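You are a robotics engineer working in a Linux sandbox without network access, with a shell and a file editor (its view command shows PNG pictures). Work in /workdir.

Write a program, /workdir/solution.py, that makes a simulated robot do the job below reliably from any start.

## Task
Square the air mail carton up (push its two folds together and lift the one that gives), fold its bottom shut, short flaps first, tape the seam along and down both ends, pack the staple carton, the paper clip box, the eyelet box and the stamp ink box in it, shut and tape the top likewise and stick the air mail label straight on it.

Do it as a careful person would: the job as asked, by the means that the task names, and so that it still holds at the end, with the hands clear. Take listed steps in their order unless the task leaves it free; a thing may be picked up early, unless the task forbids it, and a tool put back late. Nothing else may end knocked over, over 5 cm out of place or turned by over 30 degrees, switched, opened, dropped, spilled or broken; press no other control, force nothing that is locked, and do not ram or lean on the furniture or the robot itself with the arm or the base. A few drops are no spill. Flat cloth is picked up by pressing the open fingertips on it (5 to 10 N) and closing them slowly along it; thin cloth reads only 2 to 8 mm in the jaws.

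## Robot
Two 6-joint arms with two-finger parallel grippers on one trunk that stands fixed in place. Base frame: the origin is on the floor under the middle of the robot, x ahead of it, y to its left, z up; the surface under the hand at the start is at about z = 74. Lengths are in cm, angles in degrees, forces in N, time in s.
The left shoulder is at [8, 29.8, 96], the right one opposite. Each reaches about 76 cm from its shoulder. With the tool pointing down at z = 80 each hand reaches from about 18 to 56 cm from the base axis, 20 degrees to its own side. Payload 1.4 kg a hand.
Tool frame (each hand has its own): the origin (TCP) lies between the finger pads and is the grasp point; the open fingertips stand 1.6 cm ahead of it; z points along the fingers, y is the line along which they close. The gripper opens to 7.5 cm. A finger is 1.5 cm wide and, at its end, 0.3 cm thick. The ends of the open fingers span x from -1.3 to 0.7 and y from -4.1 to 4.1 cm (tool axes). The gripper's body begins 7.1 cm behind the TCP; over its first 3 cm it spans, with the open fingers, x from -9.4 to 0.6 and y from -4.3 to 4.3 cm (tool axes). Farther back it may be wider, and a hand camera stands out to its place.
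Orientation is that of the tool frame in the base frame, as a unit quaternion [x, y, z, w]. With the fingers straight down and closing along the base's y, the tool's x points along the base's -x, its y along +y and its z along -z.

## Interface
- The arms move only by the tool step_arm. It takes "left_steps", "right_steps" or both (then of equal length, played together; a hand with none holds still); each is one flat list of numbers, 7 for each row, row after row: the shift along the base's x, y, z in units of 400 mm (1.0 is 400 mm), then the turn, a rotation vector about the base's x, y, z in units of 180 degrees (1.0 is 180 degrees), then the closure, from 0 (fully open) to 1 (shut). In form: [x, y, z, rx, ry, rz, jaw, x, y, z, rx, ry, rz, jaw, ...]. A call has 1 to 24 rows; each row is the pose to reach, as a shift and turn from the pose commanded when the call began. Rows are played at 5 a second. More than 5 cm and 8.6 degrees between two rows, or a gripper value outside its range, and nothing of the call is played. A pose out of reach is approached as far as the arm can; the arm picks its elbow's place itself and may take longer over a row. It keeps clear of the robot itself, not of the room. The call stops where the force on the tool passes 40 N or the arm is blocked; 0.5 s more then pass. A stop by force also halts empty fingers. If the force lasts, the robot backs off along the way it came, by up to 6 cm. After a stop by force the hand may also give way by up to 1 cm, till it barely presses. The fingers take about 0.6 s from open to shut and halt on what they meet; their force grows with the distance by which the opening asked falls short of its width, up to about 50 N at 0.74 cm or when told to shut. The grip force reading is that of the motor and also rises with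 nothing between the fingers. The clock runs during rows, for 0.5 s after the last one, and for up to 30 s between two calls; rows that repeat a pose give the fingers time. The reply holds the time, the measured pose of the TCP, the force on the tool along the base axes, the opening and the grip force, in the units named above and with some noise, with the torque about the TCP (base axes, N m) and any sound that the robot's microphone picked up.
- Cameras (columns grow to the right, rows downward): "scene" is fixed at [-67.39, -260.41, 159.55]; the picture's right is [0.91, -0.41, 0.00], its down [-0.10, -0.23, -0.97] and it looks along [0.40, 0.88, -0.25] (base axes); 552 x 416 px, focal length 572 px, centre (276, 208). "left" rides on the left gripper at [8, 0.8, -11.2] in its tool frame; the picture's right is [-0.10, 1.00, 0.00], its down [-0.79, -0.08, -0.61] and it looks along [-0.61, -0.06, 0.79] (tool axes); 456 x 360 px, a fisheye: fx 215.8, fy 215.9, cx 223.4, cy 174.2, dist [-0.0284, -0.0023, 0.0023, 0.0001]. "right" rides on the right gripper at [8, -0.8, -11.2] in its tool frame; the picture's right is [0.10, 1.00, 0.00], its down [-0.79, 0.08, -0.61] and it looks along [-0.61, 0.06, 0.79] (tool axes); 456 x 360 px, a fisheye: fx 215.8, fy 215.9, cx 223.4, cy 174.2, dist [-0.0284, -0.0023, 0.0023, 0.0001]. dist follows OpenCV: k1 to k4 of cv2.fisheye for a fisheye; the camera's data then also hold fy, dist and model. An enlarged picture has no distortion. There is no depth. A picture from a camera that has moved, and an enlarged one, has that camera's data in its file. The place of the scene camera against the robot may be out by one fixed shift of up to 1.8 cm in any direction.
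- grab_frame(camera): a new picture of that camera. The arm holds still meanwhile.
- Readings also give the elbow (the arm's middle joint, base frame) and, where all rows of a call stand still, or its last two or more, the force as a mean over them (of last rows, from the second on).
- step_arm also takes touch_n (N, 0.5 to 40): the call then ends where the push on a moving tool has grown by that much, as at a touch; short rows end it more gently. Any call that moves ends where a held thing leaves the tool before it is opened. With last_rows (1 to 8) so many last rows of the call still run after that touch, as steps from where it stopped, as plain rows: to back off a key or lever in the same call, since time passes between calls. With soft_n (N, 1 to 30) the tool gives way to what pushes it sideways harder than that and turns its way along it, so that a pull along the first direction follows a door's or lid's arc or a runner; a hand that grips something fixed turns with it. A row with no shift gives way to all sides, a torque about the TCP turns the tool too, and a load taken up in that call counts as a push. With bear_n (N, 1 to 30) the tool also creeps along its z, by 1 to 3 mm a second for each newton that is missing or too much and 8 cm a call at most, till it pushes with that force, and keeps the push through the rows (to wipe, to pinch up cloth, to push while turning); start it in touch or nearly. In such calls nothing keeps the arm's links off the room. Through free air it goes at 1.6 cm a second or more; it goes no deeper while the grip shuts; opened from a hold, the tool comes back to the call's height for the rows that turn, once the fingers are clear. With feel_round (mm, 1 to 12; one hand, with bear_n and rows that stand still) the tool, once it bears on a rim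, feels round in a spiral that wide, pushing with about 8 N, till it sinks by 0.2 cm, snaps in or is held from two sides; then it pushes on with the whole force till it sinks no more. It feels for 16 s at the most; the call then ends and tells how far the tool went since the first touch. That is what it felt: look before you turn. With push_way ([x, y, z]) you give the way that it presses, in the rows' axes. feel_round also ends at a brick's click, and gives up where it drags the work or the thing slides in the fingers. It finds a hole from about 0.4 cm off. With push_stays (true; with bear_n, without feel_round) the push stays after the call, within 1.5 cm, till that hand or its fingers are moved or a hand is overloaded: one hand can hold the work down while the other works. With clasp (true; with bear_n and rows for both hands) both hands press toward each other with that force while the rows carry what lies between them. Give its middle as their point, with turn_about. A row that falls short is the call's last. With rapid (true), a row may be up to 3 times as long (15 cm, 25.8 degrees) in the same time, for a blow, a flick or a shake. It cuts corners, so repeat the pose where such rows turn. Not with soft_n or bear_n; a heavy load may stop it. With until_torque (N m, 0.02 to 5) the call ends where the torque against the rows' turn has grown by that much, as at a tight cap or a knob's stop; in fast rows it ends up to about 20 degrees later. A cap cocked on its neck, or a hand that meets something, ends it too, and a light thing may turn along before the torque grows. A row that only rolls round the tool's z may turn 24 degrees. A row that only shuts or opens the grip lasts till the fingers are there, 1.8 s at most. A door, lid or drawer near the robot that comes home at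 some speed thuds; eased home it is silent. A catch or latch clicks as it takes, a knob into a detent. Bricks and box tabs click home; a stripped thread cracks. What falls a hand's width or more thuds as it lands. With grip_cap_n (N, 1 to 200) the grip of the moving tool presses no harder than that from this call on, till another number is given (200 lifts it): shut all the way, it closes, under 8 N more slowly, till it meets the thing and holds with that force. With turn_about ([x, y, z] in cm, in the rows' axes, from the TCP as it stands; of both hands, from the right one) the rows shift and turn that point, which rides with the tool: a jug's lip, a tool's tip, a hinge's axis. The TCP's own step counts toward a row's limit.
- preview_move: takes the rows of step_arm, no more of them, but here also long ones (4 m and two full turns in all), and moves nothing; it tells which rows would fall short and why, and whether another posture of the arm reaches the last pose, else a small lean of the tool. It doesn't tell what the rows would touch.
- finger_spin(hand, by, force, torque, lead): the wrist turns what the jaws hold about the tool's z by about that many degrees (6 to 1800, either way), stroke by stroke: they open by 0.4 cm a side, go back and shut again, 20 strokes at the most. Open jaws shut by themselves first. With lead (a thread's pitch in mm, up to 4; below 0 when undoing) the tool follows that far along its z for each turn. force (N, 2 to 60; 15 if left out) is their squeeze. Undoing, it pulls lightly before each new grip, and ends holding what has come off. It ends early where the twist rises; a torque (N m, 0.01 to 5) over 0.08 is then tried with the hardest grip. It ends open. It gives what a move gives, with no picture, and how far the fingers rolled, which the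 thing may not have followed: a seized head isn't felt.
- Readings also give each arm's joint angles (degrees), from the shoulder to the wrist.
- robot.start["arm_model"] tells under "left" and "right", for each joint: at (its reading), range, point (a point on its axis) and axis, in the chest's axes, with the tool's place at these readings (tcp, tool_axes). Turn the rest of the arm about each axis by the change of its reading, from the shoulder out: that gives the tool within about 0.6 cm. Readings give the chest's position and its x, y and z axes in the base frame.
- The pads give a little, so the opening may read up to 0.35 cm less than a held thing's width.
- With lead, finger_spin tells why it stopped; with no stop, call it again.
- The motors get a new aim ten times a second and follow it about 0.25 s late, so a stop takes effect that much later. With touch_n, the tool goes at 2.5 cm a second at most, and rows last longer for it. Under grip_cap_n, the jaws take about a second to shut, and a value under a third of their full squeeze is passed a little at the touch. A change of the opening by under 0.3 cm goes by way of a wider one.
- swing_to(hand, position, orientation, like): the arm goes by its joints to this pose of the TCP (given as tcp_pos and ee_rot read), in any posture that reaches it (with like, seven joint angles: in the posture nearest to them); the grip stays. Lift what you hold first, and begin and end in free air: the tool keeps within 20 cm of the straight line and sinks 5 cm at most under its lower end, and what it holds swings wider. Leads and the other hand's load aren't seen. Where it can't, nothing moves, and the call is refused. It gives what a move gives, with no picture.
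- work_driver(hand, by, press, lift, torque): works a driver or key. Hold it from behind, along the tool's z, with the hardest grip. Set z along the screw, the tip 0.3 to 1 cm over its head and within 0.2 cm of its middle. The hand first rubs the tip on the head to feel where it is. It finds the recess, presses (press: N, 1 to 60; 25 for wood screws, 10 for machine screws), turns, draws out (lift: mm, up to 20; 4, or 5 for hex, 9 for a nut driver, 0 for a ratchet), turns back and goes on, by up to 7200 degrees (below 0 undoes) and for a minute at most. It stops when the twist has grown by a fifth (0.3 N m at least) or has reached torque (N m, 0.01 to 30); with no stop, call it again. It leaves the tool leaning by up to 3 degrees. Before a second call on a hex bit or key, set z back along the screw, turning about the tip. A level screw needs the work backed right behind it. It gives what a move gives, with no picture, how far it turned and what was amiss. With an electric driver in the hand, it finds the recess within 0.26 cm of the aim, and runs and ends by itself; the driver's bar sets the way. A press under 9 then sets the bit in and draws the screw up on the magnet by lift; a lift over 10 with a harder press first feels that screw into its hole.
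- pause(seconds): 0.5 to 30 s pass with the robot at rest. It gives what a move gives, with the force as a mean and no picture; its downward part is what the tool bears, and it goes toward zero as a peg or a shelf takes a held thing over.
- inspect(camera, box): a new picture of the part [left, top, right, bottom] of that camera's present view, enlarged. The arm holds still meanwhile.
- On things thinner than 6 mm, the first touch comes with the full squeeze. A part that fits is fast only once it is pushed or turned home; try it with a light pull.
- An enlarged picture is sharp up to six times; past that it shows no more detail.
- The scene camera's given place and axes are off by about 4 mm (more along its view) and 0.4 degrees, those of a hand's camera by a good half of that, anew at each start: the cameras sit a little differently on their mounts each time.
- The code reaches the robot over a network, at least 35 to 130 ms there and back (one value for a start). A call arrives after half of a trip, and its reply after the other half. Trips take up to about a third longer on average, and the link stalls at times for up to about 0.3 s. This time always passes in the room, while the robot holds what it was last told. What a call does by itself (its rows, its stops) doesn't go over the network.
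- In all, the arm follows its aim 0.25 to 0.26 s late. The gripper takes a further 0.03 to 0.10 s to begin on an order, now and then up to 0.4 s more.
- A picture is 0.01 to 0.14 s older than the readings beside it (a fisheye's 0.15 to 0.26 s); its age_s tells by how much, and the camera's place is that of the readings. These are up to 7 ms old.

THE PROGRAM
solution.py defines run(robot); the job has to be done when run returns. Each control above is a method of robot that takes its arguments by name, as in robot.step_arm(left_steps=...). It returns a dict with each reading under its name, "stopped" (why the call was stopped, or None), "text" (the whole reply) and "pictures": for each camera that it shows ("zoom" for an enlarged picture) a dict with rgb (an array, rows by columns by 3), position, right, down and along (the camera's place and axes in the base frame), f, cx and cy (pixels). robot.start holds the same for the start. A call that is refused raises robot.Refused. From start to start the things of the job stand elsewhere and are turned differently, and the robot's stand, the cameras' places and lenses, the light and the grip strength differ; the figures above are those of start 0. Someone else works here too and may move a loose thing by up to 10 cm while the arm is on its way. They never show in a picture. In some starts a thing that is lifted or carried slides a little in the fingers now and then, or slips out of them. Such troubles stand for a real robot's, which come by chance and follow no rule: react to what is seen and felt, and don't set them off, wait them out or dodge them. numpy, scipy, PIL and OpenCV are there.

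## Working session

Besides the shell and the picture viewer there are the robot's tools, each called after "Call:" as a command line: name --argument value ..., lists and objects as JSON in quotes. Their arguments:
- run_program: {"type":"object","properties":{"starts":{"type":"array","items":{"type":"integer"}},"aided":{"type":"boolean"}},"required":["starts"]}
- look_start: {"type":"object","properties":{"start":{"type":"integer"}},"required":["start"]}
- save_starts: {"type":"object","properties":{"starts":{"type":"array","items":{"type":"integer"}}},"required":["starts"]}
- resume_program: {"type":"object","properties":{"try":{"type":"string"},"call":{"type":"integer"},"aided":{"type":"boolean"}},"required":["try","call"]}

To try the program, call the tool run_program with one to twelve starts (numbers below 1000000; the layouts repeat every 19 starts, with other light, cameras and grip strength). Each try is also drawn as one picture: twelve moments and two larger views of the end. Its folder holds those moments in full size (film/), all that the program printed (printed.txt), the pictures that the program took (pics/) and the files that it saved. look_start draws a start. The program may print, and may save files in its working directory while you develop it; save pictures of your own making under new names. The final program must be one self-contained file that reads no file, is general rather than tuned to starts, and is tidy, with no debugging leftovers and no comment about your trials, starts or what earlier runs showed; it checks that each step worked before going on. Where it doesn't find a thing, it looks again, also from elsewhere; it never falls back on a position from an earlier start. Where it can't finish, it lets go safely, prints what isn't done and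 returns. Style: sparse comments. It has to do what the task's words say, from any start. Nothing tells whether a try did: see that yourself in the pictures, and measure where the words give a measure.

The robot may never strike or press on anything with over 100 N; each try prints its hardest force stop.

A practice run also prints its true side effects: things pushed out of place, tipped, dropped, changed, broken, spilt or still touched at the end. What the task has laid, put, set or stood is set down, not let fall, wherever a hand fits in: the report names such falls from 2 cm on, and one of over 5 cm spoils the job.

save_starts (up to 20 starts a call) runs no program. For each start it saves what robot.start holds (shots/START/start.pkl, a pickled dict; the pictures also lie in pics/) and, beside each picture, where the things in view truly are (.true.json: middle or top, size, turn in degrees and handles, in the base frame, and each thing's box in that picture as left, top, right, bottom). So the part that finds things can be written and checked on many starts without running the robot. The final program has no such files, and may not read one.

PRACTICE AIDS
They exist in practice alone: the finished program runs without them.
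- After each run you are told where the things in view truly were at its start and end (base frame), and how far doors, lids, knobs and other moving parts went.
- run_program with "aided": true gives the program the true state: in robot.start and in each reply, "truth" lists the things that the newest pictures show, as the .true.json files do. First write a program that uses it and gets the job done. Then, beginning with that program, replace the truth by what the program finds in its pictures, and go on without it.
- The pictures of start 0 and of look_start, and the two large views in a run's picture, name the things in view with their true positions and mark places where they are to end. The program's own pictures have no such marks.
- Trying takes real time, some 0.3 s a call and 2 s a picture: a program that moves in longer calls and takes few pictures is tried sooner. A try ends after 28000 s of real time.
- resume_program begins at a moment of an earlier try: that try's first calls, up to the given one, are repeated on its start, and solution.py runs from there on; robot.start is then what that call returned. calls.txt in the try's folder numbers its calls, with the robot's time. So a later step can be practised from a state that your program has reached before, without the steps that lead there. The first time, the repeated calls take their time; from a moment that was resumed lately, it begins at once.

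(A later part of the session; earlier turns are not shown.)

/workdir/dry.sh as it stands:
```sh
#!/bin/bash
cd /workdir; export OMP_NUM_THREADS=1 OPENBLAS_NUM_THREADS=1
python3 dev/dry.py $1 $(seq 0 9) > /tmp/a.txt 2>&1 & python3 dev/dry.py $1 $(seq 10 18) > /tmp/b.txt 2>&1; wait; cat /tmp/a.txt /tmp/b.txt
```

Call:
run_program --starts '[38,39,40,44,47,52,54,55]' --aided true

```text
start 38: the program ran to its end; ended at 174 s after 105 calls; force stops 1, the hardest at 40 N; side effects: none; picture: runs/045_start38/film.png
truly, at the start (base frame, cm): air mail carton middle [40.4, 1.4, 74.2], turned -58.0 degrees; staple carton middle [49.0, 23.6, 75.5], turned -156.0 degrees; air mail carton inside top [36.6, -1.0, 81.3], turned -58.0 degrees; paper clip box middle [36.1, 44.4, 75.2], turned -136.0 degrees; eyelet box middle [49.4, 41.7, 75.4], turned 97.0 degrees; stamp ink box middle [58.1, 33.5, 75.7], turned -85.0 degrees; air mail label middle [56.2, -54.6, 81.5], turned -69.0 degrees; air mail carton front bottom flap middle [33.1, -3.2, 74.2], turned to 0.0 degrees (shut 90.0, open 0.0); air mail carton back bottom flap middle [40.5, -15.0, 75.1], turned to 0.0 degrees (shut 90.0, open 0.0); air mail carton left bottom flap middle [31.6, 0.0, 74.8], turned to 0.0 degrees (shut 90.0, open 0.0); air mail carton right bottom flap middle [42.7, -17.8, 74.4], turned to -0.0 degrees (shut 90.0, open 0.0); air mail carton back wall middle [47.8, -10.5, 75.1], turned to 178.0 degrees (shut 90.0, open 0.0); air mail carton left wall middle [38.6, 4.4, 74.8], turned to 2.0 degrees (shut 90.0, open 0.0); air mail carton right wall middle [49.7, -13.5, 74.4], turned to 2.0 degrees (shut 90.0, open 0.0); air mail carton front top flap middle [47.8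, 5.9, 74.2], turned to 0.0 degrees (shut 90.0, open 0.0); air mail carton left top flap middle [45.6, 8.7, 74.8], turned to 0.0 degrees (shut 90.0, open 0.0)
truly, at the end (base frame, cm): air mail carton middle [35.0, 1.8, 86.1], turned -92.0 degrees; staple carton middle [41.1, 32.7, 75.5], turned -175.0 degrees; air mail carton inside top [42.2, 1.5, 90.6], turned -92.0 degrees; paper clip box middle [36.1, 44.4, 75.2], turned -136.0 degrees; eyelet box middle [49.4, 41.7, 75.4], turned 97.0 degrees; stamp ink box middle [28.9, 32.7, 75.7], turned -173.0 degrees; air mail label middle [56.2, -54.6, 81.5], turned -69.0 degrees; air mail carton left bottom flap middle [42.6, 12.5, 94.4], turned to 0.0 degrees (shut 90.0, open 0.0); blue tape gun middle [34.2, -42.6, 76.9], turned 43.0 degrees; air mail carton right bottom flap middle [41.8, -8.9, 94.4], turned to -0.0 degrees (shut 90.0, open 0.0); air mail carton left wall middle [42.6, 12.5, 86.1], turned to 92.7 degrees (shut 90.0, open 0.0); air mail carton right wall middle [41.8, -8.9, 86.1], turned to 92.7 degrees (shut 90.0, open 0.0); air mail carton front bottom flap middle [35.0, 1.8, 94.8], turned to 0.1 degrees (shut 90.0, open 0.0); air mail carton left top flap middle [42.6, 12.5, 77.9], turned to 0.0 degrees (shut 90.0, open 0.0); air mail carton right top flap middle [41.8, -8.9, 77.9], turned to -0.0 degrees (shut 90.0, open 0.0); air mail carton back bottom flap middle [49.4, 1.9, 94.8], turned to 0.0 degrees (shut 90.0, open 0.0)
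truly, parts that move: air mail carton front bottom flap turns from 90 (shut) to 0 (open) degrees: 0 at the start, 0 to 0.1 on the way, 0.1 at the end; air mail carton back bottom flap turns from 90 (shut) to 0 (open) degrees: 0 at the start, 0 to 0 on the way, 0 at the end; air mail carton left bottom flap turns from 90 (shut) to 0 (open) degrees: 0 at the start, 0 to 0 on the way, 0 at the end; air mail carton right bottom flap turns from 90 (shut) to 0 (open) degrees: -0 at the start, -0 to -0 on the way, -0 at the end; air mail carton back wall turns from 90 (shut) to 0 (open) degrees: 178 at the start, 45 to 178 on the way, 87.3 at the end; air mail carton left wall turns from 90 (shut) to 0 (open) degrees: 2 at the start, 2 to 135 on the way, 92.7 at the end; air mail carton right wall turns from 90 (shut) to 0 (open) degrees: 2 at the start, 2 to 135 on the way, 92.7 at the end; air mail carton front top flap turns from 90 (shut) to 0 (open) degrees: 0 at the start, 0 to 0.1 on the way, 0.1 at the end

start 39: the program ran to its end; ended at 91 s after 62 calls; force stops 4, the hardest at 51 N; side effects: none; picture: runs/045_start39/film.png
truly, at the start (base frame, cm): air mail carton middle [25.1, 15.2, 74.2], turned -92.0 degrees; staple carton middle [22.6, 43.0, 75.5], turned -120.0 degrees; air mail carton inside top [20.6, 15.3, 81.3], turned -92.0 degrees; paper clip box middle [33.1, 40.1, 75.2], turned 62.0 degrees; eyelet box middle [50.4, 22.4, 75.4], turned -125.0 degrees; stamp ink box middle [46.8, 35.6, 75.7], turned -136.0 degrees; air mail label middle [43.5, -40.0, 81.5], turned -90.0 degrees; air mail carton back wall middle [24.7, 1.2, 75.1], turned to 178.0 degrees (shut 90.0, open 0.0); air mail carton back top flap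 middle [33.3, 0.9, 75.1], turned to 0.0 degrees (shut 90.0, open 0.0); air mail carton back bottom flap middle [16.0, 1.4, 75.1], turned to 0.0 degrees (shut 90.0, open 0.0); air mail carton front top flap middle [33.7, 14.9, 74.2], turned to 0.0 degrees (shut 90.0, open 0.0); air mail carton left wall middle [25.2, 18.7, 74.8], turned to 2.0 degrees (shut 90.0, open 0.0); air mail carton left top flap middle [33.4, 18.4, 74.8], turned to 0.0 degrees (shut 90.0, open 0.0); air mail carton front bottom flap middle [16.5, 15.4, 74.2], turned to 0.0 degrees (shut 90.0, open 0.0); air mail carton left bottom flap middle [17.0, 18.9, 74.8], turned to 0.0 degrees (shut 90.0, open 0.0); blue tape gun middle [29.9, -26.6, 76.9], turned 10.0 degrees
truly, at the end (base frame, cm): staple carton middle [22.6, 43.0, 75.5], turned -120.0 degrees; air mail carton inside top [20.6, 15.3, 81.3], turned -92.0 degrees; paper clip box middle [33.1, 40.1, 75.2], turned 62.0 degrees; eyelet box middle [50.4, 22.4, 75.4], turned -125.0 degrees; stamp ink box middle [46.8, 35.6, 75.7], turned -136.0 degrees; air mail label middle [44.0, -46.3, 81.5], turned -67.0 degrees; blue tape gun middle [30.8, -62.3, 76.9], turned 5.0 degrees; air mail carton left top flap middle [33.4, 18.4, 74.8], turned to 0.0 degrees (shut 90.0, open 0.0); air mail carton front top flap middle [33.7, 14.9, 74.2], turned to 0.0 degrees (shut 90.0, open 0.0); air mail carton left wall middle [25.2, 18.7, 74.8], turned to 2.0 degrees (shut 90.0, open 0.0); air mail carton back top flap middle [33.3, 0.9, 75.1], turned to 0.0 degrees (shut 90.0, open 0.0); air mail carton back wall middle [24.7, 1.2, 75.1], turned to 178.0 degrees (shut 90.0, open 0.0); label feeder middle [46.4, -45.3, 77.7], turned -67.0 degrees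; air mail carton left bottom flap middle [17.0, 18.9, 74.8], turned to 0.0 degrees (shut 90.0, open 0.0); air mail carton right top flap middle [32.8, -2.6, 74.4], turned to -0.0 degrees (shut 90.0, open 0.0); air mail carton front bottom flap middle [16.5, 15.4, 74.2], turned to 0.0 degrees (shut 90.0, open 0.0)
truly, parts that move: air mail carton back wall turns from 90 (shut) to 0 (open) degrees: 178 at the start, 178 to 178 on the way, 178 at the end; air mail carton back top flap turns from 90 (shut) to 0 (open) degrees: 0 at the start, 0 to 0 on the way, 0 at the end; air mail carton back bottom flap turns from 90 (shut) to 0 (open) degrees: 0 at the start, 0 to 0 on the way, 0 at the end; air mail carton front top flap turns from 90 (shut) to 0 (open) degrees: 0 at the start, 0 to 0 on the way, 0 at the end; air mail carton left wall turns from 90 (shut) to 0 (open) degrees: 2 at the start, 2 to 2 on the way, 2 at the end; air mail carton left top flap turns from 90 (shut) to 0 (open) degrees: 0 at the start, 0 to 0 on the way, 0 at the end; air mail carton front bottom flap turns from 90 (shut) to 0 (open) degrees: 0 at the start, 0 to 0 on the way, 0 at the end; air mail carton left bottom flap turns from 90 (shut) to 0 (open) degrees: 0 at the start, 0 to 0 on the way, 0 at the end

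start 40: the program ran to its end; ended at 186 s after 114 calls; force stops 1, the hardest at 40 N; side effects: none; picture: runs/045_start40/film.png
truly, at the start (base frame, cm): air mail carton middle [46.5, 9.7, 74.2], turned -44.0 degrees; staple carton middle [38.7, 27.3, 75.5], turned 158.0 degrees; air mail carton inside top [43.3, 6.5, 81.3], turned -44.0 degrees; paper clip box middle [44.6, 41.4, 75.2], turned 88.0 degrees; eyelet box middle [53.0, 29.4, 75.4], turned -172.0 degrees; stamp ink box middle [67.6, 33.5, 75.7], turned 0.0 degrees; air mail label middle [49.5, -43.1, 81.5], turned -82.0 degrees; air mail carton left bottom flap middle [38.2, 6.2, 74.8], turned to 0.0 degrees (shut 90.0, open 0.0); air mail carton front bottom flap middle [40.4, 3.5, 74.2], turned to 0.0 degrees (shut 90.0, open 0.0); air mail carton left wall middle [43.9, 12.1, 74.8], turned to 2.0 degrees (shut 90.0, open 0.0); air mail carton back bottom flap middle [50.4, -6.3, 75.1], turned to 0.0 degrees (shut 90.0, open 0.0); air mail carton right bottom flap middle [53.2, -8.5, 74.4], turned to -0.0 degrees (shut 90.0, open 0.0); air mail carton back wall middle [56.4, -0.1, 75.1], turned to 178.0 degrees (shut 90.0, open 0.0); air mail carton left top flap middle [49.7, 18.0, 74.8], turned to 0.0 degrees (shut 90.0, open 0.0); air mail carton front top flap middle [52.5, 15.8, 74.2], turned to 0.0 degrees (shut 90.0, open 0.0); blue tape gun middle [53.4, -24.6, 76.9], turned 11.0 degrees
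truly, at the end (base frame, cm): air mail carton middle [35.3, 1.9, 86.1], turned -92.0 degrees; staple carton middle [36.5, 32.7, 75.5], turned -174.0 degrees; paper clip box middle [44.6, 41.4, 75.2], turned 88.0 degrees; eyelet box middle [52.5, 29.2, 75.4], turned -169.0 degrees; stamp ink box middle [33.8, 46.3, 75.7], turned 31.0 degrees; air mail label middle [49.4, -43.1, 81.5], turned -82.0 degrees; air mail carton left bottom flap middle [42.9, 12.5, 94.4], turned to 0.0 degrees (shut 90.0, open 0.0); air mail carton right bottom flap middle [42.0, -8.8, 94.4], turned to 0.0 degrees (shut 90.0, open 0.0); air mail carton left wall middle [42.9, 12.5, 86.1], turned to 92.1 degrees (shut 90.0, open 0.0); air mail carton right wall middle [42.0, -8.8, 86.1], turned to 92.1 degrees (shut 90.0, open 0.0); air mail carton front bottom flap middle [35.3, 1.9, 94.8], turned to 0.1 degrees (shut 90.0, open 0.0); blue tape gun middle [30.4, -54.5, 76.9], turned 23.0 degrees; air mail carton left top flap middle [42.9, 12.5, 77.9], turned to 0.7 degrees (shut 90.0, open 0.0); label feeder middle [52.0, -42.8, 77.7], turned -82.0 degrees; air mail carton right top flap middle [42.0, -8.8, 77.9], turned to -0.0 degrees (shut 90.0, open 0.0); air mail carton back bottom flap middle [49.6, 1.8, 94.8], turned to 0.0 degrees (shut 90.0, open 0.0)
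truly, parts that move: air mail carton left bottom flap turns from 90 (shut) to 0 (open) degrees: 0 at the start, 0 to 0 on the way, 0 at the end; air mail carton front bottom flap turns from 90 (shut) to 0 (open) degrees: 0 at the start, 0 to 0.1 on the way, 0.1 at the end; air mail carton left wall turns from 90 (shut) to 0 (open) degrees: 2 at the start, 2 to 135 on the way, 92.1 at the end; air mail carton back bottom flap turns from 90 (shut) to 0 (open) degrees: 0 at the start, 0 to 0 on the way, 0 at the end; air mail carton right bottom flap turns from 90 (shut) to 0 (open) degrees: -0 at the start, -0 to -0 on the way, 0 at the end; air mail carton back wall turns from 90 (shut) to 0 (open) degrees: 178 at the start, 45 to 178 on the way, 87.9 at the end; air mail carton left top flap turns from 90 (shut) to 0 (open) degrees: 0 at the start, 0 to 0.7 on the way, 0.7 at the end; air mail carton front top flap turns from 90 (shut) to 0 (open) degrees: 0 at the start, 0 to 0.1 on the way, 0.1 at the end

start 44: the program ran to its end; ended at 216 s after 146 calls; force stops 2, the hardest at 40 N; side effects: none; picture: runs/045_start44/film.png
truly, at the start (base frame, cm): air mail carton middle [32.2, 3.7, 74.2], turned -94.0 degrees; staple carton middle [33.9, 25.0, 75.5], turned 38.0 degrees; air mail carton inside top [27.7, 4.1, 81.3], turned -94.0 degrees; paper clip box middle [60.2, 35.9, 75.2], turned -121.0 degrees; eyelet box middle [28.7, 34.5, 75.4], turned 102.0 degrees; stamp ink box middle [46.0, 52.0, 75.7], turned -17.0 degrees; air mail label middle [57.0, -41.1, 81.5], turned -102.0 degrees; air mail carton back bottom flap middle [22.5, -9.6, 75.1], turned to 0.0 degrees (shut 90.0, open 0.0); air mail carton back wall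 middle [31.1, -10.2, 75.1], turned to 178.0 degrees (shut 90.0, open 0.0); air mail carton front bottom flap middle [23.6, 4.4, 74.2], turned to 0.0 degrees (shut 90.0, open 0.0); air mail carton right bottom flap middle [22.7, -13.1, 74.4], turned to -0.0 degrees (shut 90.0, open 0.0); air mail carton right wall middle [30.9, -13.8, 74.4], turned to 2.0 degrees (shut 90.0, open 0.0); air mail carton left bottom flap middle [24.2, 7.8, 74.8], turned to 0.0 degrees (shut 90.0, open 0.0); air mail carton left wall middle [32.4, 7.2, 74.8], turned to 2.0 degrees (shut 90.0, open 0.0); air mail carton back top flap middle [39.8, -10.9, 75.1], turned to 0.0 degrees (shut 90.0, open 0.0); air mail carton front top flap middle [40.8, 3.1, 74.2], turned to 0.0 degrees (shut 90.0, open 0.0)
truly, at the end (base frame, cm): air mail carton middle [28.9, 2.1, 86.1], turned -91.0 degrees; staple carton middle [47.0, 34.7, 75.5], turned 1.0 degrees; air mail carton inside top [36.0, 2.0, 90.6], turned -91.0 degrees; paper clip box middle [39.4, 42.8, 75.2], turned -151.0 degrees; eyelet box middle [28.7, 34.5, 75.4], turned 102.0 degrees; stamp ink box middle [46.0, 52.0, 75.7], turned -17.0 degrees; air mail label middle [57.0, -41.1, 81.5], turned -102.0 degrees; air mail carton left bottom flap middle [36.2, 12.8, 94.4], turned to 0.0 degrees (shut 90.0, open 0.0); air mail carton right bottom flap middle [35.9, -8.6, 94.4], turned to 0.1 degrees (shut 90.0, open 0.0); air mail carton left wall middle [36.2, 12.8, 86.1], turned to 90.5 degrees (shut 90.0, open 0.0); blue tape gun middle [33.0, -42.8, 76.9], turned 43.0 degrees; air mail carton right wall middle [35.9, -8.6, 86.1], turned to 90.5 degrees (shut 90.0, open 0.0); air mail carton front bottom flap middle [28.9, 2.1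, 94.8], turned to 0.1 degrees (shut 90.0, open 0.0); air mail carton left top flap middle [36.2, 12.8, 77.9], turned to 0.0 degrees (shut 90.0, open 0.0); air mail carton right top flap middle [35.9, -8.6, 77.9], turned to 0.0 degrees (shut 90.0, open 0.0); air mail carton back bottom flap middle [43.2, 2.1, 94.8], turned to 0.0 degrees (shut 90.0, open 0.0)
truly, parts that move: air mail carton back bottom flap turns from 90 (shut) to 0 (open) degrees: 0 at the start, 0 to 0 on the way, 0 at the end; air mail carton back wall turns from 90 (shut) to 0 (open) degrees: 178 at the start, 45 to 178 on the way, 89.5 at the end; air mail carton front bottom flap turns from 90 (shut) to 0 (open) degrees: 0 at the start, 0 to 0.1 on the way, 0.1 at the end; air mail carton right bottom flap turns from 90 (shut) to 0 (open) degrees: -0 at the start, -0 to 0.1 on the way, 0.1 at the end; air mail carton right wall turns from 90 (shut) to 0 (open) degrees: 2 at the start, 2 to 135 on the way, 90.5 at the end; air mail carton left bottom flap turns from 90 (shut) to 0 (open) degrees: 0 at the start, 0 to 0 on the way, 0 at the end; air mail carton left wall turns from 90 (shut) to 0 (open) degrees: 2 at the start, 2 to 135 on the way, 90.5 at the end; air mail carton back top flap turns from 90 (shut) to 0 (open) degrees: 0 at the start, 0 to 0.7 on the way, 0.7 at the end

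start 47: the program ran to its end; ended at 229 s after 138 calls; force stops 0; side effects: none; picture: runs/045_start47/film.png
truly, at the start (base frame, cm): air mail carton middle [47.9, 2.1, 74.2], turned -77.0 degrees; staple carton middle [45.9, 19.0, 75.5], turned 29.0 degrees; air mail carton inside top [43.5, 1.1, 81.3], turned -77.0 degrees; paper clip box middle [61.3, 25.3, 75.2], turned -172.0 degrees; eyelet box middle [73.9, 23.0, 75.4], turned 3.0 degrees; stamp ink box middle [49.0, 47.8, 75.7], turned 71.0 degrees; air mail label middle [76.5, -45.4, 81.5], turned -125.0 degrees; air mail carton back bottom flap middle [42.8, -13.5, 75.1], turned to 0.0 degrees (shut 90.0, open 0.0); air mail carton right bottom flap middle [43.9, -16.8, 74.4], turned to -0.0 degrees (shut 90.0, open 0.0); air mail carton front bottom flap middle [39.5, 0.1, 74.2], turned to 0.0 degrees (shut 90.0, open 0.0); air mail carton left bottom flap middle [39.0, 3.6, 74.8], turned to 0.0 degrees (shut 90.0, open 0.0); air mail carton back wall middle [51.1, -11.5, 75.1], turned to 178.0 degrees (shut 90.0, open 0.0); air mail carton right wall middle [52.0, -14.9, 74.4], turned to 2.0 degrees (shut 90.0, open 0.0); air mail carton left wall middle [47.1, 5.5, 74.8], turned to 2.0 degrees (shut 90.0, open 0.0); air mail carton back top flap middle [59.5, -9.5, 75.1], turned to 0.0 degrees (shut 90.0, open 0.0); air mail carton right top flap middle [60.0, -13.0, 74.4], turned to -0.0 degrees (shut 90.0, open 0.0)
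truly, at the end (base frame, cm): air mail carton middle [47.9, 2.1, 74.2], turned -77.0 degrees; staple carton middle [47.2, 34.7, 75.5], turned 7.0 degrees; air mail carton inside top [43.5, 1.1, 81.3], turned -77.0 degrees; paper clip box middle [34.9, 32.5, 75.2], turned -174.0 degrees; eyelet box middle [74.8, 22.9, 75.4], turned 4.0 degrees; stamp ink box middle [49.0, 47.8, 75.7], turned 71.0 degrees; air mail label middle [76.5, -45.4, 81.5], turned -125.0 degrees; blue tape gun middle [34.3, -42.4, 76.9], turned 44.0 degrees; air mail carton right bottom flap middle [43.9, -16.8, 74.4], turned to -0.0 degrees (shut 90.0, open 0.0); air mail carton back bottom flap middle [42.8, -13.5, 75.1], turned to 0.0 degrees (shut 90.0, open 0.0); air mail carton right wall middle [52.0, -14.9, 74.4], turned to 2.0 degrees (shut 90.0, open 0.0); air mail carton back wall middle [51.1, -11.5, 75.1], turned to 178.0 degrees (shut 90.0, open 0.0); air mail carton left wall middle [47.1, 5.5, 74.8], turned to 2.0 degrees (shut 90.0, open 0.0); air mail carton left bottom flap middle [39.0, 3.6, 74.8], turned to 0.0 degrees (shut 90.0, open 0.0); air mail carton left top flap middle [55.1, 7.5, 74.8], turned to 0.0 degrees (shut 90.0, open 0.0)
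truly, parts that move: air mail carton back bottom flap turns from 90 (shut) to 0 (open) degrees: 0 at the start, 0 to 0 on the way, 0 at the end; air mail carton right bottom flap turns from 90 (shut) to 0 (open) degrees: -0 at the start, -0 to -0 on the way, -0 at the end; air mail carton front bottom flap turns from 90 (shut) to 0 (open) degrees: 0 at the start, 0 to 0 on the way, 0 at the end; air mail carton left bottom flap turns from 90 (shut) to 0 (open) degrees: 0 at the start, 0 to 0 on the way, 0 at the end; air mail carton back wall turns from 90 (shut) to 0 (open) degrees: 178 at the start, 178 to 178 on the way, 178 at the end; air mail carton right wall turns from 90 (shut) to 0 (open) degrees: 2 at the start, 2 to 2 on the way, 2 at the end; air mail carton left wall turns from 90 (shut) to 0 (open) degrees: 2 at the start, 2 to 2 on the way, 2 at the end; air mail carton back top flap turns from 90 (shut) to 0 (open) degrees: 0 at the start, 0 to 0 on the way, 0 at the end

start 52: the program ran to its end; ended at 204 s after 136 calls; force stops 2, the hardest at 40 N; side effects: none; picture: runs/045_start52/film.png
truly, at the start (base frame, cm): air mail carton middle [40.5, 12.9, 74.2], turned 9.0 degrees; staple carton middle [40.3, 33.8, 75.5], turned 138.0 degrees; air mail carton inside top [41.2, 8.5, 81.3], turned 9.0 degrees; paper clip box middle [47.9, 49.9, 75.2], turned -19.0 degrees; eyelet box middle [57.3, 40.4, 75.4], turned 151.0 degrees; stamp ink box middle [68.6, 34.4, 75.7], turned -130.0 degrees; air mail label middle [69.7, -32.7, 81.5], turned -111.0 degrees; air mail carton left bottom flap middle [38.3, 4.2, 74.8], turned to 0.0 degrees (shut 90.0, open 0.0); air mail carton front bottom flap middle [41.8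, 4.4, 74.2], turned to 0.0 degrees (shut 90.0, open 0.0); air mail carton left wall middle [37.0, 12.4, 74.8], turned to 2.0 degrees (shut 90.0, open 0.0); air mail carton left top flap middle [35.7, 20.5, 74.8], turned to 0.0 degrees (shut 90.0, open 0.0); air mail carton front top flap middle [39.1, 21.5, 74.2], turned to 0.0 degrees (shut 90.0, open 0.0); air mail carton back bottom flap middle [55.6, 6.6, 75.1], turned to 0.0 degrees (shut 90.0, open 0.0); blue tape gun middle [47.0, -25.4, 76.9], turned 3.0 degrees; air mail carton back wall middle [54.3, 15.1, 75.1], turned to 178.0 degrees (shut 90.0, open 0.0); air mail carton right bottom flap middle [59.1, 7.5, 74.4], turned to -0.0 degrees (shut 90.0, open 0.0)
truly, at the end (base frame, cm): air mail carton middle [35.1, 1.8, 86.1], turned -92.0 degrees; staple carton middle [40.3, 33.8, 75.5], turned 138.0 degrees; air mail carton inside top [42.3, 1.6, 90.6], turned -92.0 degrees; paper clip box middle [47.9, 49.9, 75.2], turned -19.0 degrees; eyelet box middle [35.8, 44.4, 75.4], turned -153.0 degrees; stamp ink box middle [38.2, 56.2, 75.7], turned -140.0 degrees; air mail label middle [69.7, -32.7, 81.5], turned -111.0 degrees; air mail carton left bottom flap middle [42.7, 12.4, 94.4], turned to 0.0 degrees (shut 90.0, open 0.0); air mail carton right bottom flap middle [42.0, -8.9, 94.4], turned to -0.0 degrees (shut 90.0, open 0.0); blue tape gun middle [35.6, -43.2, 76.9], turned 49.0 degrees; air mail carton left wall middle [42.7, 12.4, 86.1], turned to 91.4 degrees (shut 90.0, open 0.0); air mail carton right wall middle [42.0, -8.9, 86.1], turned to 91.4 degrees (shut 90.0, open 0.0); air mail carton front bottom flap middle [35.2, 1.8, 94.8], turned to 0.1 degrees (shut 90.0, open 0.0); air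 mail carton left top flap middle [42.7, 12.4, 77.9], turned to 0.2 degrees (shut 90.0, open 0.0); air mail carton right top flap middle [42.0, -8.9, 77.9], turned to -0.0 degrees (shut 90.0, open 0.0); air mail carton back bottom flap middle [49.5, 1.7, 94.8], turned to 0.4 degrees (shut 90.0, open 0.0)
truly, parts that move: air mail carton left bottom flap turns from 90 (shut) to 0 (open) degrees: 0 at the start, 0 to 0 on the way, 0 at the end; air mail carton front bottom flap turns from 90 (shut) to 0 (open) degrees: 0 at the start, 0 to 0.1 on the way, 0.1 at the end; air mail carton left wall turns from 90 (shut) to 0 (open) degrees: 2 at the start, 2 to 135 on the way, 91.4 at the end; air mail carton left top flap turns from 90 (shut) to 0 (open) degrees: 0 at the start, 0 to 0.4 on the way, 0.2 at the end; air mail carton front top flap turns from 90 (shut) to 0 (open) degrees: 0 at the start, 0 to 0.1 on the way, 0.1 at the end; air mail carton back bottom flap turns from 90 (shut) to 0 (open) degrees: 0 at the start, 0 to 0.7 on the way, 0.4 at the end; air mail carton back wall turns from 90 (shut) to 0 (open) degrees: 178 at the start, 45 to 178 on the way, 88.6 at the end; air mail carton right bottom flap turns from 90 (shut) to 0 (open) degrees: -0 at the start, -0.2 to -0 on the way, -0 at the end

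start 54: the program ran to its end; ended at 198 s after 118 calls; force stops 1, the hardest at 40 N; side effects: none; picture: runs/045_start54/film.png
truly, at the start (base frame, cm): air mail carton middle [38.9, 4.5, 74.2], turned -80.0 degrees; staple carton middle [62.9, 28.4, 75.5], turned 180.0 degrees; air mail carton inside top [34.5, 3.7, 81.3], turned -80.0 degrees; paper clip box middle [49.2, 22.0, 75.2], turned 11.0 degrees; eyelet box middle [55.6, 40.8, 75.4], turned -86.0 degrees; stamp ink box middle [67.7, 17.1, 75.7], turned 90.0 degrees; air mail label middle [68.0, -34.3, 81.5], turned -63.0 degrees; air mail carton left wall middle [38.3, 8.0, 74.8], turned to 2.0 degrees (shut 90.0, open 0.0); air mail carton back bottom flap middle [33.0, -10.8, 75.1], turned to 0.0 degrees (shut 90.0, open 0.0); air mail carton left bottom flap middle [30.2, 6.5, 74.8], turned to 0.0 degrees (shut 90.0, open 0.0); air mail carton right bottom flap middle [34.0, -14.2, 74.4], turned to -0.0 degrees (shut 90.0, open 0.0); air mail carton left top flap middle [46.4, 9.5, 74.8], turned to 0.0 degrees (shut 90.0, open 0.0); air mail carton front bottom flap middle [30.4, 2.9, 74.2], turned to 0.0 degrees (shut 90.0, open 0.0); air mail carton back wall middle [41.5, -9.3, 75.1], turned to 178.0 degrees (shut 90.0, open 0.0); air mail carton front top flap middle [47.4, 6.1, 74.2], turned to 0.0 degrees (shut 90.0, open 0.0); air mail carton right wall middle [42.1, -12.7, 74.4], turned to 2.0 degrees (shut 90.0, open 0.0)
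truly, at the end (base frame, cm): air mail carton middle [35.5, 2.1, 86.1], turned -92.0 degrees; staple carton middle [37.8, 40.6, 75.5], turned -161.0 degrees; paper clip box middle [46.4, 32.6, 75.2], turned 5.0 degrees; eyelet box middle [55.6, 40.8, 75.4], turned -86.0 degrees; stamp ink box middle [32.0, 30.8, 75.7], turned 2.0 degrees; air mail label middle [68.0, -34.3, 81.5], turned -63.0 degrees; air mail carton left bottom flap middle [43.0, 12.7, 94.4], turned to 0.0 degrees (shut 90.0, open 0.0); blue tape gun middle [35.4, -42.7, 76.9], turned 49.0 degrees; air mail carton right bottom flap middle [42.4, -8.7, 94.4], turned to 0.0 degrees (shut 90.0, open 0.0); air mail carton left wall middle [43.0, 12.7, 86.1], turned to 90.8 degrees (shut 90.0, open 0.0); air mail carton right wall middle [42.5, -8.7, 86.1], turned to 90.8 degrees (shut 90.0, open 0.0); air mail carton front bottom flap middle [35.5, 2.1, 94.8], turned to 0.1 degrees (shut 90.0, open 0.0); air mail carton left top flap middle [43.0, 12.7, 77.9], turned to 0.0 degrees (shut 90.0, open 0.0); air mail carton right top flap middle [42.4, -8.7, 77.9], turned to -0.0 degrees (shut 90.0, open 0.0); air mail carton back bottom flap middle [49.9, 1.9, 94.8], turned to 0.0 degrees (shut 90.0, open 0.0); air mail carton front top flap middle [35.6, 2.1, 77.5], turned to 1.6 degrees (shut 90.0, open 0.0)
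truly, parts that move: air mail carton left wall turns from 90 (shut) to 0 (open) degrees: 2 at the start, 2 to 135 on the way, 90.8 at the end; air mail carton back bottom flap turns from 90 (shut) to 0 (open) degrees: 0 at the start, 0 to 0 on the way, 0 at the end; air mail carton left bottom flap turns from 90 (shut) to 0 (open) degrees: 0 at the start, 0 to 0 on the way, 0 at the end; air mail carton right bottom flap turns from 90 (shut) to 0 (open) degrees: -0 at the start, -0 to -0 on the way, 0 at the end; air mail carton left top flap turns from 90 (shut) to 0 (open) degrees: 0 at the start, 0 to 0 on the way, 0 at the end; air mail carton front bottom flap turns from 90 (shut) to 0 (open) degrees: 0 at the start, 0 to 0.1 on the way, 0.1 at the end; air mail carton back wall turns from 90 (shut) to 0 (open) degrees: 178 at the start, 45 to 178 on the way, 89.2 at the end; air mail carton front top flap turns from 90 (shut) to 0 (open) degrees: 0 at the start, 0 to 1.6 on the way, 1.6 at the end

start 55: the program ran to its end; ended at 224 s after 139 calls; force stops 1, the hardest at 40 N; side effects: none; picture: runs/045_start55/film.png
truly, at the start (base frame, cm): staple carton middle [30.2, 15.8, 75.5], turned 84.0 degrees; air mail carton inside top [48.5, -4.1, 81.3], turned 158.0 degrees; paper clip box middle [55.6, 34.3, 75.2], turned -170.0 degrees; eyelet box middle [42.1, 14.7, 75.4], turned -106.0 degrees; stamp ink box middle [38.2, 28.8, 75.7], turned -50.0 degrees; air mail label middle [52.9, -48.7, 81.5], turned -59.0 degrees; air mail carton back top flap middle [30.6, -10.9, 75.1], turned to 0.0 degrees (shut 90.0, open 0.0); air mail carton right top flap middle [27.5, -9.2, 74.4], turned to -0.0 degrees (shut 90.0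, open 0.0); air mail carton back wall middle [33.9, -3.0, 75.1], turned to 178.0 degrees (shut 90.0, open 0.0); air mail carton right wall middle [30.6, -1.6, 74.4], turned to 2.0 degrees (shut 90.0, open 0.0); air mail carton front top flap middle [43.5, -16.3, 74.2], turned to 0.0 degrees (shut 90.0, open 0.0); air mail carton left top flap middle [46.9, -17.2, 74.8], turned to 0.0 degrees (shut 90.0, open 0.0); air mail carton back bottom flap middle [37.1, 5.0, 75.1], turned to 0.0 degrees (shut 90.0, open 0.0); blue tape gun middle [38.9, -30.4, 76.9], turned 4.0 degrees; air mail carton right bottom flap middle [33.8, 6.0, 74.4], turned to -0.0 degrees (shut 90.0, open 0.0); air mail carton left wall middle [50.1, -9.6, 74.8], turned to 2.0 degrees (shut 90.0, open 0.0)
truly, at the end (base frame, cm): air mail carton middle [35.2, 2.2, 86.1], turned -92.0 degrees; staple carton middle [44.8, 39.0, 75.5], turned -167.0 degrees; air mail carton inside top [42.4, 2.0, 90.6], turned -92.0 degrees; paper clip box middle [44.9, 50.9, 75.2], turned -152.0 degrees; eyelet box middle [35.0, 45.1, 75.4], turned -153.0 degrees; stamp ink box middle [35.0, 33.0, 75.7], turned 7.0 degrees; air mail label middle [52.9, -48.7, 81.5], turned -59.0 degrees; air mail carton left bottom flap middle [42.7, 12.9, 94.4], turned to 0.2 degrees (shut 90.0, open 0.0); blue tape gun middle [34.7, -42.6, 76.9], turned 50.0 degrees; air mail carton right bottom flap middle [42.1, -8.4, 94.4], turned to 0.0 degrees (shut 90.0, open 0.0); air mail carton left wall middle [42.7, 12.9, 86.1], turned to 92.3 degrees (shut 90.0, open 0.0); air mail carton right wall middle [42.1, -8.4, 86.1], turned to 92.3 degrees (shut 90.0, open 0.0); air mail carton front bottom flap middle [35.2, 2.2, 94.8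], turned to 0.1 degrees (shut 90.0, open 0.0); air mail carton left top flap middle [42.7, 12.9, 77.9], turned to 0.0 degrees (shut 90.0, open 0.0); air mail carton right top flap middle [42.1, -8.4, 77.9], turned to -0.0 degrees (shut 90.0, open 0.0); air mail carton back bottom flap middle [49.6, 2.3, 94.8], turned to 0.4 degrees (shut 90.0, open 0.0)
truly, parts that move: air mail carton back top flap turns from 90 (shut) to 0 (open) degrees: 0 at the start, 0 to 1.3 on the way, 1.3 at the end; air mail carton right top flap turns from 90 (shut) to 0 (open) degrees: -0 at the start, -0.2 to -0 on the way, -0 at the end; air mail carton back wall turns from 90 (shut) to 0 (open) degrees: 178 at the start, 45 to 178 on the way, 87.7 at the end; air mail carton right wall turns from 90 (shut) to 0 (open) degrees: 2 at the start, 2 to 135 on the way, 92.3 at the end; air mail carton front top flap turns from 90 (shut) to 0 (open) degrees: 0 at the start, 0 to 0.1 on the way, 0.1 at the end; air mail carton left top flap turns from 90 (shut) to 0 (open) degrees: 0 at the start, 0 to 0 on the way, 0 at the end; air mail carton back bottom flap turns from 90 (shut) to 0 (open) degrees: 0 at the start, 0 to 0.7 on the way, 0.4 at the end; air mail carton right bottom flap turns from 90 (shut) to 0 (open) degrees: -0 at the start, -0.1 to -0 on the way, 0 at the end
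```

```bash
cd /workdir; for s in 38 39 40 44 47 52 54 55; do echo "$s: $(grep -E 'FAILED|FINISHED' runs/045_start$s/log.txt)"; done; sed -n '/==== 1/,$p' runs/045_start39/log.txt | cut -c1-190; grep -A40 'draw_near' runs/045_start47/log.txt | head -30 | cut -c1-190
```

```text
38: FINISHED
39: FAILED Failed('the tape gun could not be moved')
40: FINISHED
44: FINISHED
47: FAILED Failed('the eyelet box could not be brought within reach')
52: FINISHED
54: FINISHED
55: FINISHED
==== 1 make room
[27] ~take_gun:5 | r (21.7 -30.0 84.6) e(-0.1 0.0 0.0) F(-2 -1 -0) w5.5  
[28] SEE gun (44.3 -29.6 76.9) hd 10  0.76/81 ERR(-0.6 -0.2 0.0)(0.0 -0.0 -0.4)
[29] take_up:4 | r (21.4 -30.2 74.6) e(-0.1 0.0 0.0) F(-0 0 0) w5.5  
[30] take_up:4 | r (21.1 -30.2 74.5) e(-0.3 0.0 -0.1) F(-0 0 1) w2.2  
   [32] STOP stopped in row 4 (right hand): the force on the tool passed its limit at 47 N (the readings are from after the stop); the commanded pose is now the me
[32] take_up:8 | r (21.0 -30.3 75.7) e(0.0 0.0 0.0) F(-0 0 -3) w2.2  
   [33] STOP stopped in row 4 (right hand): the force on the tool passed its limit at 51 N (the readings are from after the stop); the commanded pose is now the me
[33] ~set_down:3 | r (21.2 -30.6 75.8) e(0.0 0.0 0.0) F(0 -1 -3) w2.2  
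[34] set_down:6 | r (22.8 -53.6 74.9) e(-1.4 5.6 0.2) r(16 4 13) F(-4 12 2) w2.5  
[35] let_go:3 | r (22.7 -53.6 74.8) e(-1.5 5.6 0.2) r(16 4 13) F(-3 12 8) w2.5  
[36] let_go:4 | r (23.0 -57.9 74.6) e(-1.3 1.5 0.0) r(5 3 2) F(-2 4 4) w5.5  
[37] set_down:10 | r (23.8 -59.5 85.5) e(-0.5 0.1 -0.1) F(-0 0 -1) w5.5  
[38] SEE gun (40.4 -39.6 76.9) hd 54  0.04/3 0.81/56 0.84/58 0.71/59 ERR(-0.4 -0.1 0.0)(-0.0 0.0 -0.8)
[39] ~take_gun:5 | r (24.2 -56.1 84.7) e(-0.4 -0.0 0.1) F(1 -2 1) w5.5  
[40] SEE gun (40.6 -39.8 76.9) hd 55  0.84/84 ERR(-0.2 -0.3 -0.0)(-0.0 -0.0 -0.4)
[41] take_up:4 | r (24.5 -56.4 74.7) e(-0.4 0.0 0.1) F(1 -0 0) w5.5  
[42] take_up:4 | r (24.5 -56.4 74.6) e(-0.4 0.0 0.0) F(0 -1 1) w2.2  
[44] take_up:8 | r (24.7 -56.3 85.7) e(-0.3 0.1 0.1) F(-0 -1 -6) w2.2  
[45] ~set_down:3 | r (24.0 -59.6 85.8) e(-0.4 0.0 0.2) F(-1 2 -4) w2.2  
[46] set_down:6 | r (25.2 -59.5 78.8) e(0.7 -0.1 4.2) r(4 -7 1) F(-15 -1 26) w2.2  
[47] let_go:3 | r (25.2 -59.5 78.4) e(0.7 -0.0 3.8) r(4 -7 1) F(-14 -4 29) w2.2  
   [48] STOP stopped in row 1 (right hand): the force on the tool passed its limit at 40 N (the readings are from after the stop); the commanded pose is now the me
[48] let_go:4 | r (24.6 -59.8 77.6) e(0.0 0.0 0.0) F(-11 -3 25) w4.9  
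[49] set_down:10 | r (24.7 -60.0 88.3) e(0.1 -0.2 -0.4) F(-1 0 -1) w5.5  
[50] SEE gun (45.8 -59.0 76.9) hd 19  0.86/98 ERR(-0.1 0.2 0.0)(0.0 0.0 -0.2)
[51] ~take_gun:5 | r (23.9 -63.4 84.5) e(0.3 -0.2 -0.1) F(-1 2 1) w5.5  
[52] SEE gun (45.8 -59.5 76.9) hd 18  0.94/108 ERR(-0.1 -0.3 -0.0)(0.0 0.0 -0.7)
[53] take_up:4 | r (23.8 -63.6 74.5) e(0.2 -0.1 -0.1) F(0 1 1) w5.5  
[54] take_up:4 | r (23.7 -63.5 74.4) e(0.2 0.0 -0.2) F(-0 0 2) w2.2  
[56] take_up:8 | r (23.9 -63.5 85.3) e(0.3 -0.0 -0.3) F(-1 2 -6) w2.2  
[57] ~set_down:3 | r (24.9 -59.6 85.3) e(0.4 -0.1 -0.3) F(3 -2 -4) w2.2  
[58] set_down:6 | r (26.2 -59.6 77.5) e(1.5 -0.2 2.9) r(2 -8 1) F(-12 -2 18) w2.2  
[59] let_go:3 | r (26.2 -59.6 77.4) e(1.5 -0.2 2.8) r(2 -8 1) F(-12 -3 21) w2.2  
   [60] STOP stopped in row 1 (right hand): the force on the tool passed its limit at 40 N (the readings are from after the stop); the commanded pose is now the me
[60] let_go:4 | r (25.3 -59.9 76.5) e(0.0 0.0 0.0) F(-10 -3 21) w3.9  
[61] set_down:10 | r (25.5 -60.0 87.3) e(0.2 -0.2 -0.2) F(-1 -0 -1) w5.5  
[62] SEE gun (45.4 -66.2 76.9) hd 5  0.06/10 0.83/104 0.83/104 0.08/13 ERR(-0.1 0.2 0.0)(0.0 0.0 -0.1)
FAILED Failed('the tape gun could not be moved')
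[73] ~draw_near:14 | l (72.7 22.7 83.2) e(-0.1 0.1 0.4) F(-2 0 1) w0.0  
[74] SEE eyelet box (73.9 23.0 74.0) hd 3  0.88/36 ERR(0.0 0.0 0.0)(-0.0 0.0 0.4)
[75] draw_near:16 | l (72.7 22.5 77.4) e(-0.0 -0.0 0.6) F(-3 0 6) w0.0  
[76] draw_near:16 | l (62.5 24.2 74.7) e(-1.3 0.0 -2.0) r(0 3 -0) F(4 -1 1) w0.0  
[77] draw_near:17 | l (63.9 24.1 83.5) e(-0.0 -0.1 -0.3) F(0 0 -1) w0.0  
[78] ~draw_near:19 | l (29.6 31.7 99.5) e(-0.0 0.0 -0.0) F(0 -1 -0) w0.0  
[79] SEE eyelet box (66.1 24.5 74.0) hd 3 UNSURE 0.62/10 0.69/11 0.56/9 0.56/9 ERR(-7.9 1.6 0.0)(-0.0 0.0 0.4)
[80] ~draw_near:19 | l (28.4 36.0 100.4) e(-0.0 -0.0 -0.1) F(-2 -1 -2) w0.0  
[81] SEE eyelet box (66.1 24.5 74.0) hd 3 UNSURE 0.62/10 0.69/11 0.56/9 0.56/9 ERR(-7.9 1.6 0.0)(-0.0 0.0 0.4)
[82] ~draw_near:19 | l (38.9 33.9 105.6) e(-0.1 -0.1 -0.1) F(-1 1 -2) w0.0  
[83] SEE eyelet box (73.9 22.9 74.0) hd -1  0.80/24 ERR(-0.1 0.0 0.0)(-0.0 0.0 -3.7)
[84] ~draw_near:14 | l (72.5 22.6 83.1) e(-0.2 0.0 0.3) F(-4 1 1) w0.0  
[85] SEE eyelet box (74.0 23.0 74.0) hd 4  0.88/37 ERR(0.0 0.1 0.0)(-0.0 0.0 0.9)
[86] draw_near:16 | l (72.7 22.5 77.4) e(-0.1 -0.0 0.6) F(-1 1 5) w0.0  
[87] draw_near:16 | l (62.5 24.2 74.7) e(-1.4 0.1 -2.0) r(-0 3 -0) F(4 -0 1) w0.0  
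[88] draw_near:17 | l (63.9 24.1 83.6) e(-0.1 -0.0 -0.2) F(0 -0 -2) w0.0  
[89] ~draw_near:19 | l (29.6 31.7 99.5) e(0.0 0.0 -0.0) F(2 0 0) w0.0  
[90] SEE eyelet box (66.2 24.5 74.0) hd 4 UNSURE 0.56/9 0.62/10 0.56/9 0.47/7 ERR(-7.9 1.6 0.0)(-0.0 0.0 0.9)
[91] ~draw_near:19 | l (28.4 36.0 100.3) e(-0.1 -0.0 -0.1) F(-1 -1 -0) w0.0  
[92] SEE eyelet box (66.2 24.5 74.0) hd 4 UNSURE 0.56/9 0.62/10 0.56/9 0.47/7 ERR(-7.9 1.6 0.0)(-0.0 0.0 0.9)
[93] ~draw_near:19 | l (38.9 34.0 105.6) e(-0.0 -0.0 -0.1) F(-0 1 -1) w0.0  
[94] SEE eyelet box (74.1 22.9 74.0) hd -0  0.67/20 ERR(0.0 -0.0 0.0)(-0.0 0.0 -3.1)
[95] ~draw_near:14 | l (72.8 22.5 83.0) e(-0.2 -0.0 0.2) F(-3 0 0) w0.0  
[96] SEE eyelet box (74.2 23.1 74.0) hd 4  0.88/37 ERR(0.1 0.2 0.0)(-0.0 0.0 0.6)
[97] draw_near:16 | l (72.9 22.4 77.3) e(-0.1 -0.2 0.5) F(-5 1 7) w0.0  
[98] draw_near:16 | l (62.6 24.2 74.7) e(-1.4 0.0 -2.0) r(0 4 -0) F(5 -1 1) w0.0  
[99] draw_near:17 | l (64.1 24.0 83.5) e(0.0 -0.2 -0.3) F(0 0 -1) w0.0  
[100] ~draw_near:19 | l (29.5 31.7 99.5) e(-0.1 -0.0 -0.0) F(0 -0 1) w0.0  
[101] SEE eyelet box (66.3 24.5 74.0) hd 4 UNSURE 0.62/10 0.75/12 0.56/9 0.50/8 ERR(-7.8 1.6 0.0)(-0.0 0.0 0.6)
[102] ~draw_near:19 | l (28.4 36.0 100.3) e(-0.1 -0.0 -0.1) F(-2 -1 -2) w0.0  
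```

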